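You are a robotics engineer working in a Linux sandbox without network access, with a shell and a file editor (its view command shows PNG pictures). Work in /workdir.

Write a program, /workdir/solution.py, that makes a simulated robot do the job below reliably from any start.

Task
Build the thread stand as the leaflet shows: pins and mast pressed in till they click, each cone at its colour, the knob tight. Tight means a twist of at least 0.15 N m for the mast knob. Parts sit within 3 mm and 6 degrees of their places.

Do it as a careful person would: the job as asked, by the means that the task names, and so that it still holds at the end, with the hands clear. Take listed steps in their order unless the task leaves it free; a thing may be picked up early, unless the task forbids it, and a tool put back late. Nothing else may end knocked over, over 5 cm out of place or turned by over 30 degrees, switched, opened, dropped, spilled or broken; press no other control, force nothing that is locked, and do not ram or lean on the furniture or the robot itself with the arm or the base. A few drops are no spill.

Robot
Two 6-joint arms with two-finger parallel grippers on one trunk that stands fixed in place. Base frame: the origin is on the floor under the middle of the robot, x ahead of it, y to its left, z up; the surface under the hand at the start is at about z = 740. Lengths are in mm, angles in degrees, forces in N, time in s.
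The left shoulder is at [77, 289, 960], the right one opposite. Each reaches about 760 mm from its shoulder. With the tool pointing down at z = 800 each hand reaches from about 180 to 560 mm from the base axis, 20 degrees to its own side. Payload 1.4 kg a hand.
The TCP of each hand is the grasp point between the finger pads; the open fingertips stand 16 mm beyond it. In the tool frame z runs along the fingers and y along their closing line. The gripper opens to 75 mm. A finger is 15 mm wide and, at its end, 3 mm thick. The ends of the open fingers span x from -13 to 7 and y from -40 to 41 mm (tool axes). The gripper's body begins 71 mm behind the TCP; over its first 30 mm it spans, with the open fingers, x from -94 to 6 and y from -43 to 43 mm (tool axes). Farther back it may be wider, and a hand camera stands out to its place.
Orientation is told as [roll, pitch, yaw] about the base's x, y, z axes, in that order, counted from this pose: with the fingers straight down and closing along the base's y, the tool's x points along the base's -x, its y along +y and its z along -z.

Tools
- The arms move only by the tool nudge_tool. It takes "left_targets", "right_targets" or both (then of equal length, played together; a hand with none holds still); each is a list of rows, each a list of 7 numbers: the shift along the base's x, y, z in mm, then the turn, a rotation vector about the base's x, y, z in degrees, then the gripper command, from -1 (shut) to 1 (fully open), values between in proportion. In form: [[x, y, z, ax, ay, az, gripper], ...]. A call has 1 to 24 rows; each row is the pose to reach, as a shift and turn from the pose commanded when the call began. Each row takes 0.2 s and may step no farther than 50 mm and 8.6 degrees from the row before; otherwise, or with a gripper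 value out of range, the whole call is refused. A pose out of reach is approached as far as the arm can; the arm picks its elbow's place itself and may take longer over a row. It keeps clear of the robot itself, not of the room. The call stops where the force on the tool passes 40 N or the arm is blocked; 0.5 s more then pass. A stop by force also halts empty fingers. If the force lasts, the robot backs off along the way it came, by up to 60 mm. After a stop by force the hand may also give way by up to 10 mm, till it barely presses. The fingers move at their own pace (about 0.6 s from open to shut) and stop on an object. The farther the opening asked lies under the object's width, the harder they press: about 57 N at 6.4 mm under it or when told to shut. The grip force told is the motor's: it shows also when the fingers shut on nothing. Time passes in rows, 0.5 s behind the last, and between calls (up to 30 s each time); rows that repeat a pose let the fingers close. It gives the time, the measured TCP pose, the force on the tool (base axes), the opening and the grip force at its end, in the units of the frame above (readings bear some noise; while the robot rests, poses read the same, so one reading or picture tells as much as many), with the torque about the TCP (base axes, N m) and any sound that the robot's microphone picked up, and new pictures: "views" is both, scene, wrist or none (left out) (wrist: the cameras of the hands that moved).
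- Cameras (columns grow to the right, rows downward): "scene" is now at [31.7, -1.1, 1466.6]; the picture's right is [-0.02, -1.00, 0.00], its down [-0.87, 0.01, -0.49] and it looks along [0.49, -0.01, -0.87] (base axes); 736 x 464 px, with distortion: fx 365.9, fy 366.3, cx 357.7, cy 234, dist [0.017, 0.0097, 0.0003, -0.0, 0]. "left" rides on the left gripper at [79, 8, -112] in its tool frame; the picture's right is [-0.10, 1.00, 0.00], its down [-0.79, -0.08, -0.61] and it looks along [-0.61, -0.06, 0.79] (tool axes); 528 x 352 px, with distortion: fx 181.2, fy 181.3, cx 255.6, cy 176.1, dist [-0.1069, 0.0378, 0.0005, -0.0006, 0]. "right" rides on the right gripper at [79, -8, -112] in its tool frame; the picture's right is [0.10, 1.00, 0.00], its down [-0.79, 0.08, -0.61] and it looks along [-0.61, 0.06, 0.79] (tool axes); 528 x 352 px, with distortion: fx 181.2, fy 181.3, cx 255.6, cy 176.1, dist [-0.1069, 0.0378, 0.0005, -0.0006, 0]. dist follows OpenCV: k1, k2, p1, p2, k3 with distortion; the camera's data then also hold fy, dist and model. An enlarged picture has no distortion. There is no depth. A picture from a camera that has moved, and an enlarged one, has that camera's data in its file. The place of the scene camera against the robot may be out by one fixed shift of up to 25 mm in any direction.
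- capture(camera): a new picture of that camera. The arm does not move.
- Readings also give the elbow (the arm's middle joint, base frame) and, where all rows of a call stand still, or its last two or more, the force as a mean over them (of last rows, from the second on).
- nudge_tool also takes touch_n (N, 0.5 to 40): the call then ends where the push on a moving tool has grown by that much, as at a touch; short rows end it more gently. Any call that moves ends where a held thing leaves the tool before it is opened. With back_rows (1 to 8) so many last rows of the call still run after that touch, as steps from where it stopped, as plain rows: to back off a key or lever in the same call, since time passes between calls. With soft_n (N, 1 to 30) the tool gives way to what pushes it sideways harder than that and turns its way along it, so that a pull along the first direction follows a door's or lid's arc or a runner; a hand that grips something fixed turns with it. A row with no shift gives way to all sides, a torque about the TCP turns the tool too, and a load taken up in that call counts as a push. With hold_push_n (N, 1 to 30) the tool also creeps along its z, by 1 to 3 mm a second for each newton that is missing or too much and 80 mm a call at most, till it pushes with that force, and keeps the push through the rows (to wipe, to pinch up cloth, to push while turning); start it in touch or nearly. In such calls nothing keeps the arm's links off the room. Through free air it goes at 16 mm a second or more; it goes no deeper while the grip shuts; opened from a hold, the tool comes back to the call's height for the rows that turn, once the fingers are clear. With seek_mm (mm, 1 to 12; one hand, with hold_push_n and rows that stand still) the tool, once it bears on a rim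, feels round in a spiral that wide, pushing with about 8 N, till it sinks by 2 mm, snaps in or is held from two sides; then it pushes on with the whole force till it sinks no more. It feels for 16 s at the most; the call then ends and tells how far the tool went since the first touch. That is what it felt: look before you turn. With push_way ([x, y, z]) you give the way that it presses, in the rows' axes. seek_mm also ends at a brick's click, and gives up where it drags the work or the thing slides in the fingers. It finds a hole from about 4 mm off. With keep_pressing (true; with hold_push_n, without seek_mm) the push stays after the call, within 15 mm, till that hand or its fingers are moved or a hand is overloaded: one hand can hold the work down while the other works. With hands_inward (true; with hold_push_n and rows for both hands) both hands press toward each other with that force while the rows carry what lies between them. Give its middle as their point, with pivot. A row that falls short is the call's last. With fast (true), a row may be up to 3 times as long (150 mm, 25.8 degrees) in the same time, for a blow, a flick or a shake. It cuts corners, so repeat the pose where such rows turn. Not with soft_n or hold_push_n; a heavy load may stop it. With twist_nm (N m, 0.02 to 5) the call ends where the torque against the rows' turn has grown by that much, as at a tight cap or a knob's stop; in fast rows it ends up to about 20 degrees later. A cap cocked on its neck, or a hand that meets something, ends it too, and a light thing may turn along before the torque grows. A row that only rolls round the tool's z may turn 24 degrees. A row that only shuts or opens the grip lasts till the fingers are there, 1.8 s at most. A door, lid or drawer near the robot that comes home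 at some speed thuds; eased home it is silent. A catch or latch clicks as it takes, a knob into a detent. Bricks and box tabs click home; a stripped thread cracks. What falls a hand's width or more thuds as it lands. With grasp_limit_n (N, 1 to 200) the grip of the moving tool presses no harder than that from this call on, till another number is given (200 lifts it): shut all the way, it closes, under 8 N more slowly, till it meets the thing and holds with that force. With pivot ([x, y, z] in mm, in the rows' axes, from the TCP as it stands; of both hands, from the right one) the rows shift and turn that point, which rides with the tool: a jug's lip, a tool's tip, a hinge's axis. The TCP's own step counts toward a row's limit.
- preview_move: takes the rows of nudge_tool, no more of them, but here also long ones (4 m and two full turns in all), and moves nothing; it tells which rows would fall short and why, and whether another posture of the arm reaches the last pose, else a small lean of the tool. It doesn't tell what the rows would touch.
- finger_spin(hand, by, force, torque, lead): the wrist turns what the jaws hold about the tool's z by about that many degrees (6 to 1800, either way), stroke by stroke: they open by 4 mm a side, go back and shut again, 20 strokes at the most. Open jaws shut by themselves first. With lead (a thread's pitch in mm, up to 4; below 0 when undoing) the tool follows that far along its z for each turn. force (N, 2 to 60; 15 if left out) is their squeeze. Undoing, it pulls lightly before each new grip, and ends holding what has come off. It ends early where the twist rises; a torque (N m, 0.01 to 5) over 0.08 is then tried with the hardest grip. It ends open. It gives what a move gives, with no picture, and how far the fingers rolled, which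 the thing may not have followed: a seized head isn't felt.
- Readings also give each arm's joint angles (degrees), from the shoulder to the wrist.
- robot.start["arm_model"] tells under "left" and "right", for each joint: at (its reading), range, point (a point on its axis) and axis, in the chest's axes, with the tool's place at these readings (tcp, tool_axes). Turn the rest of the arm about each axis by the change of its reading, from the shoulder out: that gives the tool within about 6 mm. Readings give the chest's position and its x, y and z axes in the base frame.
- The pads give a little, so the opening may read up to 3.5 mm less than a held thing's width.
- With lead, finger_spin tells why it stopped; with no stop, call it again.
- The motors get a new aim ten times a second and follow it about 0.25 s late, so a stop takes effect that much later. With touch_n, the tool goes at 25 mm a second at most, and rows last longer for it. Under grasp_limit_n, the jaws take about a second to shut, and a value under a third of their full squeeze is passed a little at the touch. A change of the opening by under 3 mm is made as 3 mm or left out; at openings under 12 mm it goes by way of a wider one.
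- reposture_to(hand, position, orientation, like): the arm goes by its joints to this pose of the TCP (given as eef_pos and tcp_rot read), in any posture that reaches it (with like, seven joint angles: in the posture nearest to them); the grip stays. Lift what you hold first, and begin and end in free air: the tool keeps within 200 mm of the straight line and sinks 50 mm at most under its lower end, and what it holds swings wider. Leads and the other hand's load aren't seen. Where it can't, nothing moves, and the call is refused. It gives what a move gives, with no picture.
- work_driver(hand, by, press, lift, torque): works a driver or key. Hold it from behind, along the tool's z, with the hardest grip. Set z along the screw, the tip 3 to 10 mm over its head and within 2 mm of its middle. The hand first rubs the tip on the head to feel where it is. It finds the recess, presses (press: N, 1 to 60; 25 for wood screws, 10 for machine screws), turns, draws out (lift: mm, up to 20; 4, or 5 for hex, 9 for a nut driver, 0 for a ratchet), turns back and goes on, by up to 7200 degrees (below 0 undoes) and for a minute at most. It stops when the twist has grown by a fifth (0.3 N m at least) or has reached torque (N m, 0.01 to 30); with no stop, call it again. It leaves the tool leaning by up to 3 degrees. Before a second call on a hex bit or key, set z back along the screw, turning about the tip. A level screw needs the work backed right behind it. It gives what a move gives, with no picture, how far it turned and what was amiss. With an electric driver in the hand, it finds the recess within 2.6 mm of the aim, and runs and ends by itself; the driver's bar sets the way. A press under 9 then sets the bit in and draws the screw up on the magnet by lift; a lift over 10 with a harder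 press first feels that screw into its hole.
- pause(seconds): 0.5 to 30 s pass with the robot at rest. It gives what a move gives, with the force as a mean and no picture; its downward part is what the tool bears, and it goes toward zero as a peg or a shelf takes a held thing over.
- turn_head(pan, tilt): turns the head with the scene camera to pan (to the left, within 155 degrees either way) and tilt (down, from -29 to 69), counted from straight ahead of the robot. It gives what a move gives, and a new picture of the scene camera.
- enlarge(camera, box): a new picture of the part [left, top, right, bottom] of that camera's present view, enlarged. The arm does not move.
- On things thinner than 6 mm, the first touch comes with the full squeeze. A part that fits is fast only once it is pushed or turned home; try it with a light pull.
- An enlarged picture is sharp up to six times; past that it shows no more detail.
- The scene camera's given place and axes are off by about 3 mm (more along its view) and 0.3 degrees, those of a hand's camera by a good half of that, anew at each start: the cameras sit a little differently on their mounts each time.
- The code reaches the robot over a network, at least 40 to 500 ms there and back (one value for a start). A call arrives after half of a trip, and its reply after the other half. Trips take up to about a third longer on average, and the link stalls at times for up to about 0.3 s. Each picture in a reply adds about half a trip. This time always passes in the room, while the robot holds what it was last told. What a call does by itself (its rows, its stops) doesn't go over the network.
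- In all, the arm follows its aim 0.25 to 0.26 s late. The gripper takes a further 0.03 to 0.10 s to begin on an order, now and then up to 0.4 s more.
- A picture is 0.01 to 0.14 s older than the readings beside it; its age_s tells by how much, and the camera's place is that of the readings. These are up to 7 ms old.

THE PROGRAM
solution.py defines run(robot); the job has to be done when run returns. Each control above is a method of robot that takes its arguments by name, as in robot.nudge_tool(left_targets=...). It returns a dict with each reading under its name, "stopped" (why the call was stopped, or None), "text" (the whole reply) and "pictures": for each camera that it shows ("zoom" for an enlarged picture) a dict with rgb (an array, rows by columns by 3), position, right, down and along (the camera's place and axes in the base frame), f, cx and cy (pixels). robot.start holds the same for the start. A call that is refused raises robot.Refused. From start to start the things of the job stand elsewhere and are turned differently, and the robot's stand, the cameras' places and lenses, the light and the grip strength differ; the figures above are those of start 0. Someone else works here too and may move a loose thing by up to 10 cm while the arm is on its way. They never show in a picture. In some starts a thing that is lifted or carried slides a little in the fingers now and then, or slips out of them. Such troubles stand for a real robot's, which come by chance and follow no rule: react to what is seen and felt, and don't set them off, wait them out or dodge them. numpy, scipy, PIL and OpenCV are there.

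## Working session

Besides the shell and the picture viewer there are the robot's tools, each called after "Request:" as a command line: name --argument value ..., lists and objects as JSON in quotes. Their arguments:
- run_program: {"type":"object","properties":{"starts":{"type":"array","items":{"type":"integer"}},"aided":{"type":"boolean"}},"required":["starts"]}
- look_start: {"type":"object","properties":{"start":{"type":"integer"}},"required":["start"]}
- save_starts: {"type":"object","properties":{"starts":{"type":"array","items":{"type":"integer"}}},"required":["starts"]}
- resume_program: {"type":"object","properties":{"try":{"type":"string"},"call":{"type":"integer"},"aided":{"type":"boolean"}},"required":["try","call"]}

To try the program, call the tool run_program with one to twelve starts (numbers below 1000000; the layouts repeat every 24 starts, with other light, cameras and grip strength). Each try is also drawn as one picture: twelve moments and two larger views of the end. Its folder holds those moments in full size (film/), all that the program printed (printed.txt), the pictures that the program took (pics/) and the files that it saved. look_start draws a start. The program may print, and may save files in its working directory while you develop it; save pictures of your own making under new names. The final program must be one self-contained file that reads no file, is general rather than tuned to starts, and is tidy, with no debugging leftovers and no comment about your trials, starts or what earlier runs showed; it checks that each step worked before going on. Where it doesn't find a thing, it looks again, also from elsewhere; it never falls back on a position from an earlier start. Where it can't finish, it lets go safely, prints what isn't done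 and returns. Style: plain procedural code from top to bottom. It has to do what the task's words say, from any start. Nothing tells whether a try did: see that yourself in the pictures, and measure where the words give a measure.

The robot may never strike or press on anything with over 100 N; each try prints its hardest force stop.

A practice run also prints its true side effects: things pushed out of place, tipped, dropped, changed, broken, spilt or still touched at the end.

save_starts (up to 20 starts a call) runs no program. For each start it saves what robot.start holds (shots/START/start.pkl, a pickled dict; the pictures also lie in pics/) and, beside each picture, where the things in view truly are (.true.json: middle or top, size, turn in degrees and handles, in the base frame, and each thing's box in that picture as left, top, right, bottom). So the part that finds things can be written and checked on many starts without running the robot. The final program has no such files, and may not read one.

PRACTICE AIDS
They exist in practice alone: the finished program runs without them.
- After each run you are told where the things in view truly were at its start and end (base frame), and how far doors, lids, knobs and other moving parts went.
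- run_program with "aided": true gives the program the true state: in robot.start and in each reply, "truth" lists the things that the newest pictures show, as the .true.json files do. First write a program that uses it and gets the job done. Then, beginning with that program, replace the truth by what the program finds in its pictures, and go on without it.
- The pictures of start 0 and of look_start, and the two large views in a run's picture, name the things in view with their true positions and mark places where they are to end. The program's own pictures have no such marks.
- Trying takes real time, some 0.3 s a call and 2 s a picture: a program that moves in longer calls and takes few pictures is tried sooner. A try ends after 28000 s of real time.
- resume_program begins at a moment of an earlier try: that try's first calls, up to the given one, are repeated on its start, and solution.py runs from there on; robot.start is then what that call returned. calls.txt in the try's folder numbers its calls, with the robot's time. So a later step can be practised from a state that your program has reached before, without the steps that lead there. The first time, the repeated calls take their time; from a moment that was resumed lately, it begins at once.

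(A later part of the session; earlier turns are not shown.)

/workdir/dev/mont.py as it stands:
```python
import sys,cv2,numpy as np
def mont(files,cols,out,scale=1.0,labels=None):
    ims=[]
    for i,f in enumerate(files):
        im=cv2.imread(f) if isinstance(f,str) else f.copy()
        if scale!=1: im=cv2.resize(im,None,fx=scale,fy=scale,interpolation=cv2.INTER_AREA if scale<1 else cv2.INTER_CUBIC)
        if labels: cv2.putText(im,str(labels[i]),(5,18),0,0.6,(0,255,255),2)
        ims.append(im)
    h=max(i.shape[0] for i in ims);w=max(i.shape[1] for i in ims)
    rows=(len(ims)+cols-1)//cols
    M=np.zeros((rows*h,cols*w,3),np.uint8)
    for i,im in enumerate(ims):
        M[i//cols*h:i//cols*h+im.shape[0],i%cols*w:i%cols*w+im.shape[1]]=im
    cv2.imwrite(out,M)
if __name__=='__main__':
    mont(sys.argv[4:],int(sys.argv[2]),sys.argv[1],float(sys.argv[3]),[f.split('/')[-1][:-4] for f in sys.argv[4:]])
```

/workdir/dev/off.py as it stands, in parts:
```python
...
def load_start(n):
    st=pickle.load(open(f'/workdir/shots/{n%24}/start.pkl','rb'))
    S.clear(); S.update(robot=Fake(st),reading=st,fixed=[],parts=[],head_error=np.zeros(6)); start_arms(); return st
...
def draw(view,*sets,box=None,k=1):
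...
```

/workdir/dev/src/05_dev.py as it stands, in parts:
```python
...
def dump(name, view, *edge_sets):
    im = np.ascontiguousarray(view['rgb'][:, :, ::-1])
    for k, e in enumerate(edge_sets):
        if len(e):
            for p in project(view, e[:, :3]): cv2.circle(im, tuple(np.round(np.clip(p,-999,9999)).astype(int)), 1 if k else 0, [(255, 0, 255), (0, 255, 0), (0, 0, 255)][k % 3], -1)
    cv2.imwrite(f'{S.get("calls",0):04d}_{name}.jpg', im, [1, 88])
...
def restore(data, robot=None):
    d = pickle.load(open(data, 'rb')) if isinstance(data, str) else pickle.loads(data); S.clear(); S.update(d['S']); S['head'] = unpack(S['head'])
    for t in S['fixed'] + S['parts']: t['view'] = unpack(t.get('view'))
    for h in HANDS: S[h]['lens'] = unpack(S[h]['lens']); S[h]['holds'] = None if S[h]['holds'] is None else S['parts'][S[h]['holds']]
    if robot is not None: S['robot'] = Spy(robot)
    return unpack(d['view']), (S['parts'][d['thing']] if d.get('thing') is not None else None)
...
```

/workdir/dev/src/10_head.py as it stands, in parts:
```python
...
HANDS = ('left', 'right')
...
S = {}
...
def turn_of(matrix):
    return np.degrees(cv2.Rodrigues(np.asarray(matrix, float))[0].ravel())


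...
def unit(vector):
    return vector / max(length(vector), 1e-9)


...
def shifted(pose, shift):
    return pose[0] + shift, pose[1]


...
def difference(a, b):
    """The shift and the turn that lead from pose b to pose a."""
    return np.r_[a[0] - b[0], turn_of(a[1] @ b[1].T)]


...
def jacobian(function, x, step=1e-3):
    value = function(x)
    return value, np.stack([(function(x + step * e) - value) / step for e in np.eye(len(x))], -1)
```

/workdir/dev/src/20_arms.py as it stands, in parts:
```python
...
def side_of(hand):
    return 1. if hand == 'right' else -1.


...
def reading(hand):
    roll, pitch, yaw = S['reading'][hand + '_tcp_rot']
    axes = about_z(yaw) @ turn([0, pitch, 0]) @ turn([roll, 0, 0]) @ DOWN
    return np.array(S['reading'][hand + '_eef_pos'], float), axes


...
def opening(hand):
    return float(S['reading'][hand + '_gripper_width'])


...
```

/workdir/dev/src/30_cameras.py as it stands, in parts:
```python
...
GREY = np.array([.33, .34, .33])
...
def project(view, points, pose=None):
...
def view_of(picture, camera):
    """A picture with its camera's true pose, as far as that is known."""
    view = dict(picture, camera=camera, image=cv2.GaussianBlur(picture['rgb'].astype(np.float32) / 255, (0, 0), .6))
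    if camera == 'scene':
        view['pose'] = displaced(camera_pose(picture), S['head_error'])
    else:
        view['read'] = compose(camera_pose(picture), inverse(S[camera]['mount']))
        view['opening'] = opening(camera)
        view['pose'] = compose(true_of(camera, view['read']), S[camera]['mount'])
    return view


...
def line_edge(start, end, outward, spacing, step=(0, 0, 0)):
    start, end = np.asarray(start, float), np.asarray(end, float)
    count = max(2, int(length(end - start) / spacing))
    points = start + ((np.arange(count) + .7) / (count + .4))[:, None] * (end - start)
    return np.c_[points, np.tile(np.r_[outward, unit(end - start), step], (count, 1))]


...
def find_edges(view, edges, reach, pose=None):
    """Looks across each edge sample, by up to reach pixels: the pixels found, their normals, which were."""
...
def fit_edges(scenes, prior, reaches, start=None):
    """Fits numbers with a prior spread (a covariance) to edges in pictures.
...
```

```bash
cd /workdir/dev; cat > f1.py <<'EOF'
from off import *
y,z=np.meshgrid(np.arange(-62,62,.125),np.arange(35,-30,-.125)); P=np.stack([0*y,y,z],-1)
ims={}
for n in range(24):
    st=load_start(n)
    for h in HANDS:
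        v=view_of(st['pictures'][h],h); px=project(v,P,S[h]['mount']).astype(np.float32)
        ims[n,h]=cv2.remap(v['rgb'],px[...,0],px[...,1],cv2.INTER_CUBIC)
        if n<3: print(n,h,S[h]['mount'][0],turn_of(S[h]['mount'][1]),opening(h),v['f'],v['cx'],v['cy'])
pickle.dump(ims,open('/tmp/fing.pkl','wb'))
a=[np.mean([ims[n,h] for n in range(24)],0) for h in HANDS]
b=[ims[13,h] for h in HANDS]
cv2.imwrite('/tmp/a.png',cv2.resize(np.vstack([np.hstack(a),np.hstack(b)])[:,:,::-1].astype(np.uint8),None,fx=.7,fy=.7))
EOF
python3 f1.py
```

```text
0 left [  78.2    8.1 -112.2] [-28.4 -31.5  91.7] 74.9 181.2 255.6 176.1
0 right [  79.8   -8.4 -112.1] [-30.6 -27.8  81. ] 74.9 181.2 255.6 176.1
1 left [  78.4    8.  -112.5] [-28.5 -31.3  91.9] 75.1 181.2 255.6 176.1
1 right [  79.4   -8.5 -112.1] [-30.6 -27.8  81.2] 75.1 181.2 255.6 176.1
2 left [  78.3    6.9 -112.5] [-28.4 -31.3  91.9] 75.0 181.2 255.6 176.1
2 right [  80.    -7.3 -111.8] [-30.5 -27.7  81.2] 75.0 181.2 255.6 176.1
```

View /tmp/a.png

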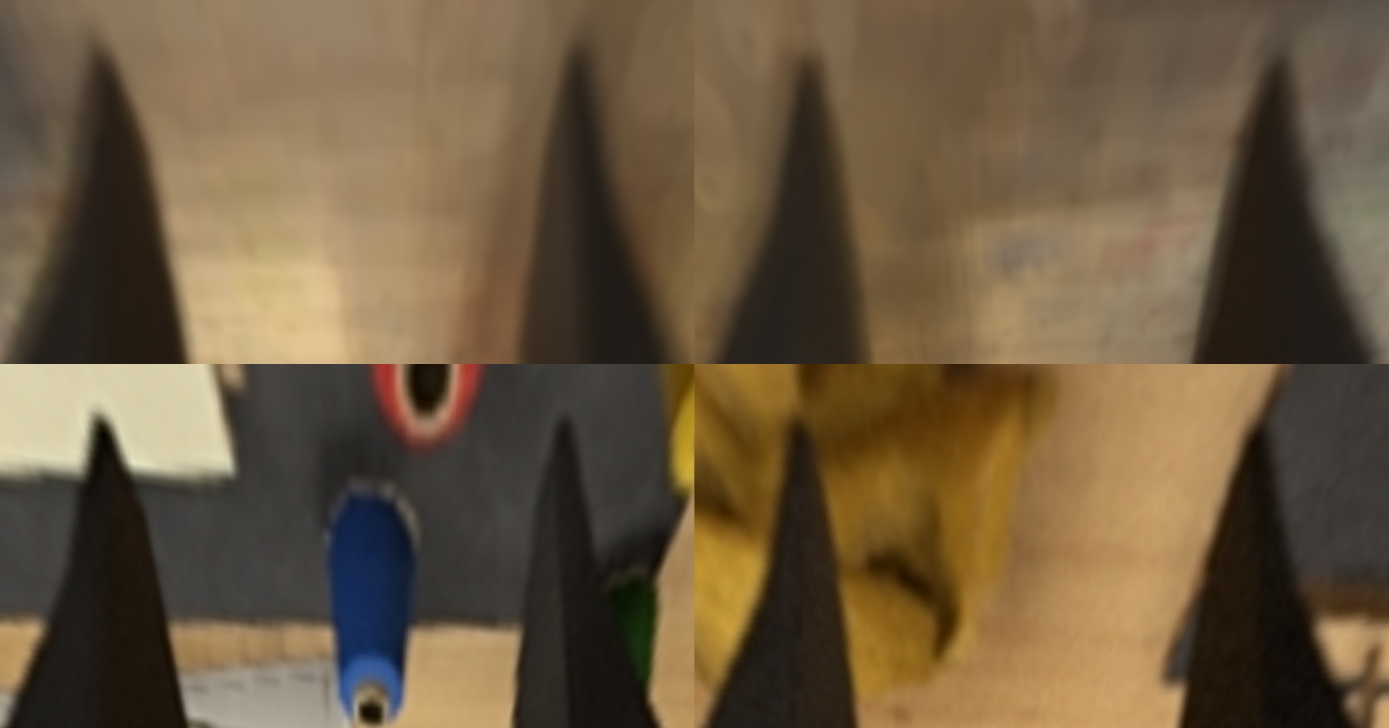

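```bash
cd /workdir/dev; cat > f2.py <<'EOF'
from off import *
np.set_printoptions(precision=2)
# silhouette edges of a finger at x-plane guesses; fit per picture
def finger_edges(width):
    edges=[]
    for s in (1,-1):
        a=lambda p:np.array([p[0],s*(p[1]+width/2),p[2]])
        for p,q,o in SEG: edges.append(line_edge(a(p),a(q),np.array(o)*[1,s,1],1.5,GREY))
    return np.vstack(edges)
SEG=[((4.5,2.5,15),(4.5,7,0),(0,1,0)),((4.5,7,0),(4.5,14,-20),(0,1,0)),((4.5,0,15),(-9,0,15),(0,-1,0)),((-9,0,15),(-18,0,0),(0,-1,0))]
if __name__=='__main__':
  out=[]
  for f in ('0294_free','0302_free'):
    pass
  for run,name in (('014_start13','0105_take'),('014_start13','0135_take'),('014_start13','0031_take'),('016_start13','0264_held')):
    v,t=restore(f'/workdir/runs/{run}/{name}.pkl'); h=v['camera']
    v['pose']=S[h]['mount']; e=finger_edges(v['opening']); print(v['f'],v['opening'])
    out.append(draw(v,e,k=1.3))
  cv2.imwrite('/tmp/a.png',np.vstack([np.hstack(out[:2]),np.hstack(out[2:])]))
  M={h:[] for h in HANDS}
  for n in range(24):
    load_start(n)
    for h in HANDS: M[h].append(np.r_[S[h]['mount'][0],turn_of(S[h]['mount'][1])])
  for h in HANDS: print(np.mean(M[h],0),np.std(M[h],0))
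EOF
python3 f2.py
```

```text
795.8 38.4
494.8 54.3
515.2 21.6
1073.5 23.7
[  79.04    7.7  -112.45  -28.44  -31.39   91.77] [0.51 0.48 0.18 0.06 0.08 0.05]
[  78.96   -7.72 -112.08  -30.58  -27.74   81.07] [0.7  0.74 0.13 0.05 0.04 0.06]
```

View /tmp/a.png

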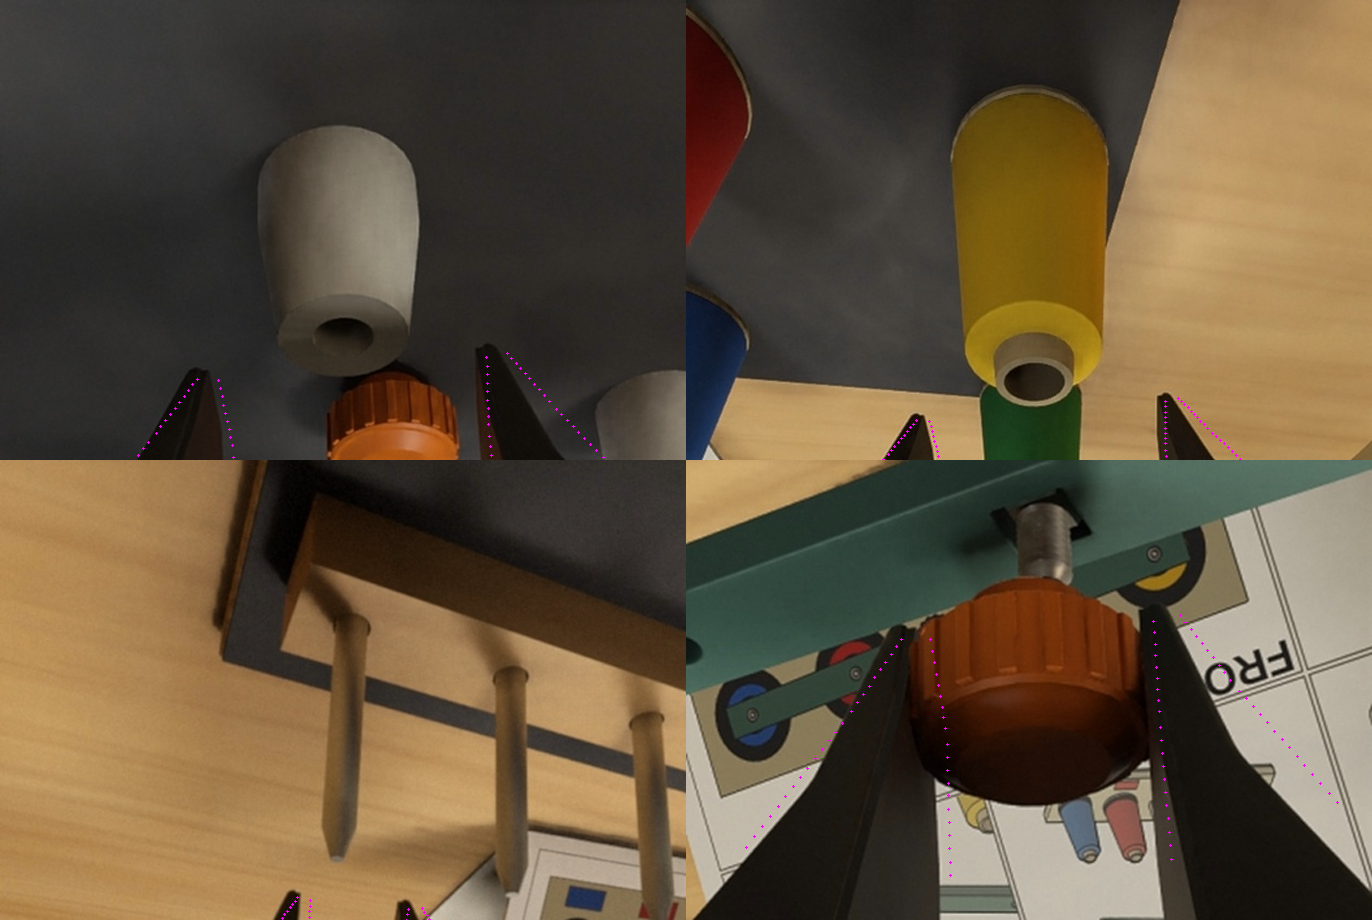

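```bash
cd /workdir/dev; cat > f3.py <<'EOF'
from off import *
np.set_printoptions(precision=2)
def fe(m,width):
    z0,t0,t1,t2,xb,xc=m; edges=[]
    SEG=[((4.5,t0,z0),(4.5,t1,-2),(0,1,0)),((4.5,t1+(t2-t1)*0,-2),(4.5,t2,-20),(0,1,0)),((4.5,0,z0),(xb,0,z0),(0,-1,0)),((xb,0,z0),(xc,0,-10),(0,-1,0))]
    for s in (1,-1):
        a=lambda p:np.array([p[0],s*(p[1]+width/2),p[2]])
        for p,q,o in SEG:
            t=np.linspace(.1,.9,8)[:,None]; edges.append(np.c_[a(p)+t*(a(q)-a(p)),np.tile(np.r_[np.array(o)*[1,s,1],unit(a(q)-a(p)),GREY],(8,1))])
    return np.vstack(edges)
V=[]
for n in range(24):
    st=load_start(n)
    for h in HANDS:
        v=view_of(st['pictures'][h],h); v['pose']=(np.array([79,7.7*-side_of(h),-112.3]),S[h]['mount'][1]); V.append(v)
m=np.array([15,2.5,6,14,-9,-22.])
for it in range(5):
    X=[];A=[];b=[];sh=[];R=[]
    for v in V:
        e=fe(m,v['opening'])
        x,told,share,_=fit_edges(lambda x:[(v,e,shifted(v['pose'],x))],4*np.eye(3),(4,3,2,1.5)); X.append(x); sh.append(share)
        pose=shifted(v['pose'],x); px,nn,seen=find_edges(v,e,1.5,pose)
        miss,J=jacobian(lambda mm:((project(v,fe(mm,v['opening'])[:,:3],pose)-px)*nn).sum(1),m); A.append(J[seen]); b.append(miss[seen]); R.append(np.where(seen,miss,np.nan))
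    X=np.array(X); print(it,m,'mean',X.mean(0),X[::2].mean(0),X[1::2].mean(0),'sd',X.std(0),'share',np.mean(sh),np.min(sh))
    m=m-np.linalg.lstsq(np.vstack(A),np.concatenate(b),rcond=None)[0]
print(np.nanmedian(R,0).reshape(8,8)); print(X[26:28], np.sqrt(np.diag(np.linalg.inv(told))))
out=[]
for run,name in (('016_start13','0264_held'),('014_start13','0043_held')):
    v,t=restore(f'/workdir/runs/{run}/{name}.pkl'); h=v['camera']; print(difference(v['read'],reading(h)))
    v['pose']=(np.array([79,7.7*-side_of(h),-112.3])+X[26+(h=='right')],S[h]['mount'][1]); out.append(draw(v,fe(m,v['opening']),k=1.3))
cv2.imwrite('/tmp/a.png',np.hstack(out))
EOF
python3 f3.py
```

```text
0 [ 15.    2.5   6.   14.   -9.  -22. ] mean [-0.7   0.53  0.23] [-0.91  0.48  0.37] [-0.48  0.58  0.1 ] sd [1.22 1.07 1.28] share 0.6829427083333334 0.453125
1 [ 14.85   3.98   6.52  12.3   -6.91 -24.94] mean [-0.62  0.56  0.22] [-0.86  0.52  0.32] [-0.38  0.59  0.11] sd [1.49 1.06 1.38] share 0.9231770833333334 0.625
2 [ 15.05   4.11   6.57  12.02  -6.09 -25.54] mean [-0.62  0.56  0.25] [-0.87  0.53  0.37] [-0.36  0.59  0.14] sd [1.5  1.06 1.41] share 0.9287109375 0.625
3 [ 15.15   4.1    6.59  12.02  -5.94 -25.59] mean [-0.61  0.56  0.31] [-0.87  0.53  0.43] [-0.36  0.59  0.19] sd [1.5  1.06 1.41] share 0.927734375 0.625
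4 [ 15.22   4.1    6.6   12.05  -5.93 -25.61] mean [-0.61  0.56  0.35] [-0.86  0.53  0.47] [-0.35  0.59  0.23] sd [1.5  1.06 1.42] share 0.9280598958333334 0.625
[[ 0.17  0.12  0.1   0.06 -0.06 -0.13 -0.19 -0.3 ]
 [-0.12  0.09  0.33  0.33  0.17 -0.06 -0.31 -0.53]
 [ 0.12  0.06  0.08 -0.03 -0.13 -0.06  0.    0.12]
 [ 0.12  0.04  0.04 -0.07 -0.17 -0.04  0.04  0.14]
 [ 0.11  0.04  0.01 -0.08 -0.11 -0.15 -0.2  -0.27]
 [-0.07  0.16  0.4   0.48  0.39  0.17 -0.11 -0.31]
 [ 0.03  0.04  0.06 -0.07 -0.07 -0.06 -0.02  0.1 ]
 [ 0.14  0.08  0.07  0.03 -0.07  0.01  0.11  0.2 ]]
[[ 1.35  2.78 -1.64]
 [ 1.2   1.41 -1.8 ]] [0.25 0.12 0.62]
[ 0.14  0.06 -0.02  0.01  0.04  0.01]
[-0.8  -0.85 -0.46 -0.02 -0.08 -0.06]
```

View /tmp/a.png

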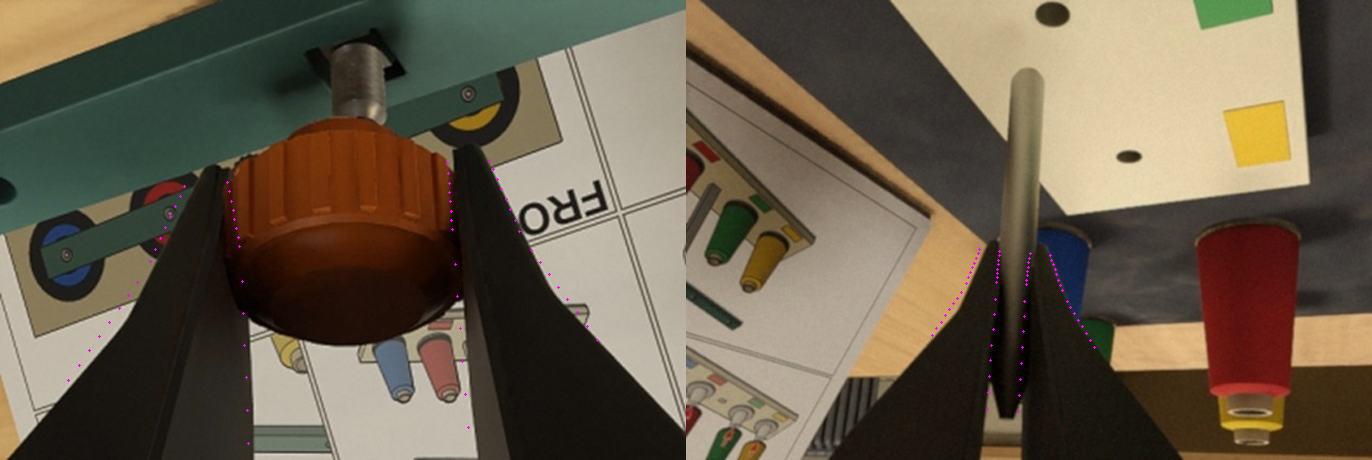

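```bash
cd /workdir/dev; python3 - <<'EOF'
import re
p='src/30_cameras.py'; s=open(p).read()
s=s.replace("""    view = dict(picture, camera=camera, image=cv2.GaussianBlur(picture['rgb'].astype(np.float32) / 255, (0, 0), .6))
""","""    view = dict(picture, camera=camera, cx=picture['cx'] - .5, cy=picture['cy'] - .5,
                image=cv2.GaussianBlur(picture['rgb'].astype(np.float32) / 255, (0, 0), .6))
""")
open(p,'w').write(s)
s=open('f3.py').read()
s=s.replace("z0,t0,t1,t2,xb,xc=m","z0,t0,t1,t2,t3,xb,xc=m").replace("((4.5,t0,z0),(4.5,t1,-2),(0,1,0)),((4.5,t1+(t2-t1)*0,-2),(4.5,t2,-20),(0,1,0))","((4.5,t0,z0),(4.5,t1,-8),(0,1,0)),((4.5,t2,-13),(4.5,t3,-28),(0,1,0))").replace("m=np.array([15,2.5,6,14,-9,-22.])","m=np.array([15,4,7.6,9,16,-6,-25.])")
s=s[:s.index('out=[]')]
open('f3.py','w').write(s)
EOF
python3 f3.py
```

```text
0 [ 15.    4.    7.6   9.   16.   -6.  -25. ] mean [-0.48  0.14  0.17] [-0.7   0.14  0.3 ] [-0.26  0.15  0.05] sd [1.5  1.06 1.42] share 0.9306640625 0.671875
1 [ 14.87   3.76   7.79   9.45  15.74  -6.01 -25.58] mean [-0.48  0.14  0.24] [-0.69  0.14  0.36] [-0.26  0.15  0.12] sd [1.5  1.07 1.42] share 0.9300130208333334 0.671875
2 [ 14.89   3.75   7.82   9.48  15.79  -6.03 -25.65] mean [-0.46  0.14  0.28] [-0.68  0.14  0.4 ] [-0.25  0.15  0.16] sd [1.5  1.07 1.43] share 0.9313151041666666 0.671875
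3 [ 14.93   3.75   7.84   9.51  15.82  -6.04 -25.64] mean [-0.45  0.14  0.31] [-0.67  0.14  0.44] [-0.23  0.15  0.19] sd [1.5  1.07 1.43] share 0.9309895833333334 0.671875
4 [ 14.97   3.77   7.86   9.55  15.85  -6.02 -25.64] mean [-0.43  0.14  0.34] [-0.65  0.14  0.46] [-0.22  0.14  0.22] sd [1.5  1.07 1.43] share 0.9313151041666666 0.671875
[[ 0.01  0.08  0.09  0.06  0.06  0.02  0.05  0.  ]
 [-0.05 -0.02 -0.03 -0.05 -0.05 -0.07 -0.04 -0.03]
 [ 0.1   0.09  0.08 -0.04 -0.1  -0.03 -0.    0.13]
 [ 0.13  0.07  0.07 -0.01 -0.16 -0.06  0.05  0.19]
 [ 0.   -0.02 -0.06 -0.03  0.01 -0.01 -0.03 -0.04]
 [ 0.09  0.02  0.05  0.03  0.05  0.02  0.02  0.07]
 [ 0.09  0.06  0.03 -0.07 -0.09 -0.06 -0.02  0.07]
 [ 0.12  0.07  0.08  0.03 -0.07 -0.    0.12  0.2 ]]
[[ 1.57  2.43 -1.71]
 [ 1.4   0.96 -1.77]] [0.24 0.12 0.59]
```

```bash
cd /workdir/dev; cat > f4.py <<'EOF'
from off import *
np.set_printoptions(precision=2)
for f in sorted(glob.glob('/workdir/runs/014_start13/*_held.pkl')+glob.glob('/workdir/runs/014_start13/*_take.pkl')):
    v,t=restore(f); h=v['camera']; d=difference(v['read'],reading(h)); R=reading(h)[1]
    print(f[-14:],h,d[:3]@R,d[3:]@R)
print(S['left']['mount'][0],S['right']['mount'][0], [k for k in v])
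EOF
python3 f4.py; head -30 /workdir/runs/016_start13/calls.txt | cut -c1-150
```

```text
/0031_take.pkl right [ 0.5  -0.17  0.5 ] [ 0.07 -0.04 -0.2 ]
/0043_held.pkl right [ 1.22  0.22 -0.2 ] [ 0.1  -0.03  0.01]
/0046_held.pkl right [ 1.59  0.45 -0.14] [ 0.08  0.15 -0.04]
/0074_take.pkl left [-0.89 -0.39  0.09] [ 0.01 -0.06  0.03]
/0084_held.pkl left [ 0.23  0.05 -0.16] [-0.01  0.03  0.09]
/0087_held.pkl left [ 0.18 -0.35  0.67] [-0.01  0.15  0.12]
/0105_take.pkl left [ 0.67 -0.18 -0.13] [-0.12  0.02  0.05]
/0114_held.pkl left [ 0.22 -0.13 -0.29] [-0.04 -0.    0.05]
/0117_held.pkl left [ 0.35 -0.1   0.06] [-0.06  0.02  0.07]
/0135_take.pkl left [-0.59 -0.03 -0.08] [0.1  0.08 0.02]
/0150_held.pkl left [ 0.41 -0.49  0.05] [0.02 0.02 0.09]
/0153_held.pkl left [ 0.11  0.02 -0.04] [-0.03  0.09  0.03]
/0172_take.pkl right [ 1.81  0.7  -0.12] [ 0.03  0.1  -0.06]
/0181_held.pkl right [ 1.72  0.66 -0.23] [0.11 0.11 0.05]
/0184_held.pkl right [1.89 0.76 0.08] [0.12 0.1  0.02]
/0209_take.pkl left [ 0.33 -0.54  0.14] [-0.11  0.08  0.03]
/0228_held.pkl left [ 0.75 -0.08 -0.08] [-0.03  0.14  0.05]
/0231_held.pkl left [ 0.27 -0.86  0.08] [-0.   -0.04 -0.01]
[  79.19    8.39 -112.43] [  78.4    -8.93 -112.25] ['position', 'right', 'down', 'along', 'f', 'cx', 'cy', 'age_s', 'camera', 'read', 'opening', 'pose', 'jpg', 'rgb', 'image']
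1 1.3 s nudge_tool
2 4.4 s nudge_tool
3 5.8 s nudge_tool
4 8.9 s nudge_tool
5 10.4 s turn_head
6 10.9 s enlarge
7 11.6 s enlarge
8 12.2 s enlarge
9 12.7 s enlarge
10 27.4 s nudge_tool
11 27.7 s enlarge
12 30.6 s nudge_tool
13 30.9 s enlarge
14 33.6 s nudge_tool
15 33.9 s enlarge
16 39.0 s nudge_tool
17 44.4 s nudge_tool
18 44.7 s enlarge
19 47.6 s nudge_tool
20 47.9 s enlarge
21 50.8 s nudge_tool
22 51.1 s enlarge
23 56.7 s nudge_tool
24 57.1 s enlarge
25 57.6 s enlarge
26 58.2 s enlarge
27 58.7 s enlarge
28 59.2 s enlarge
29 65.3 s nudge_tool
30 65.6 s enlarge
```

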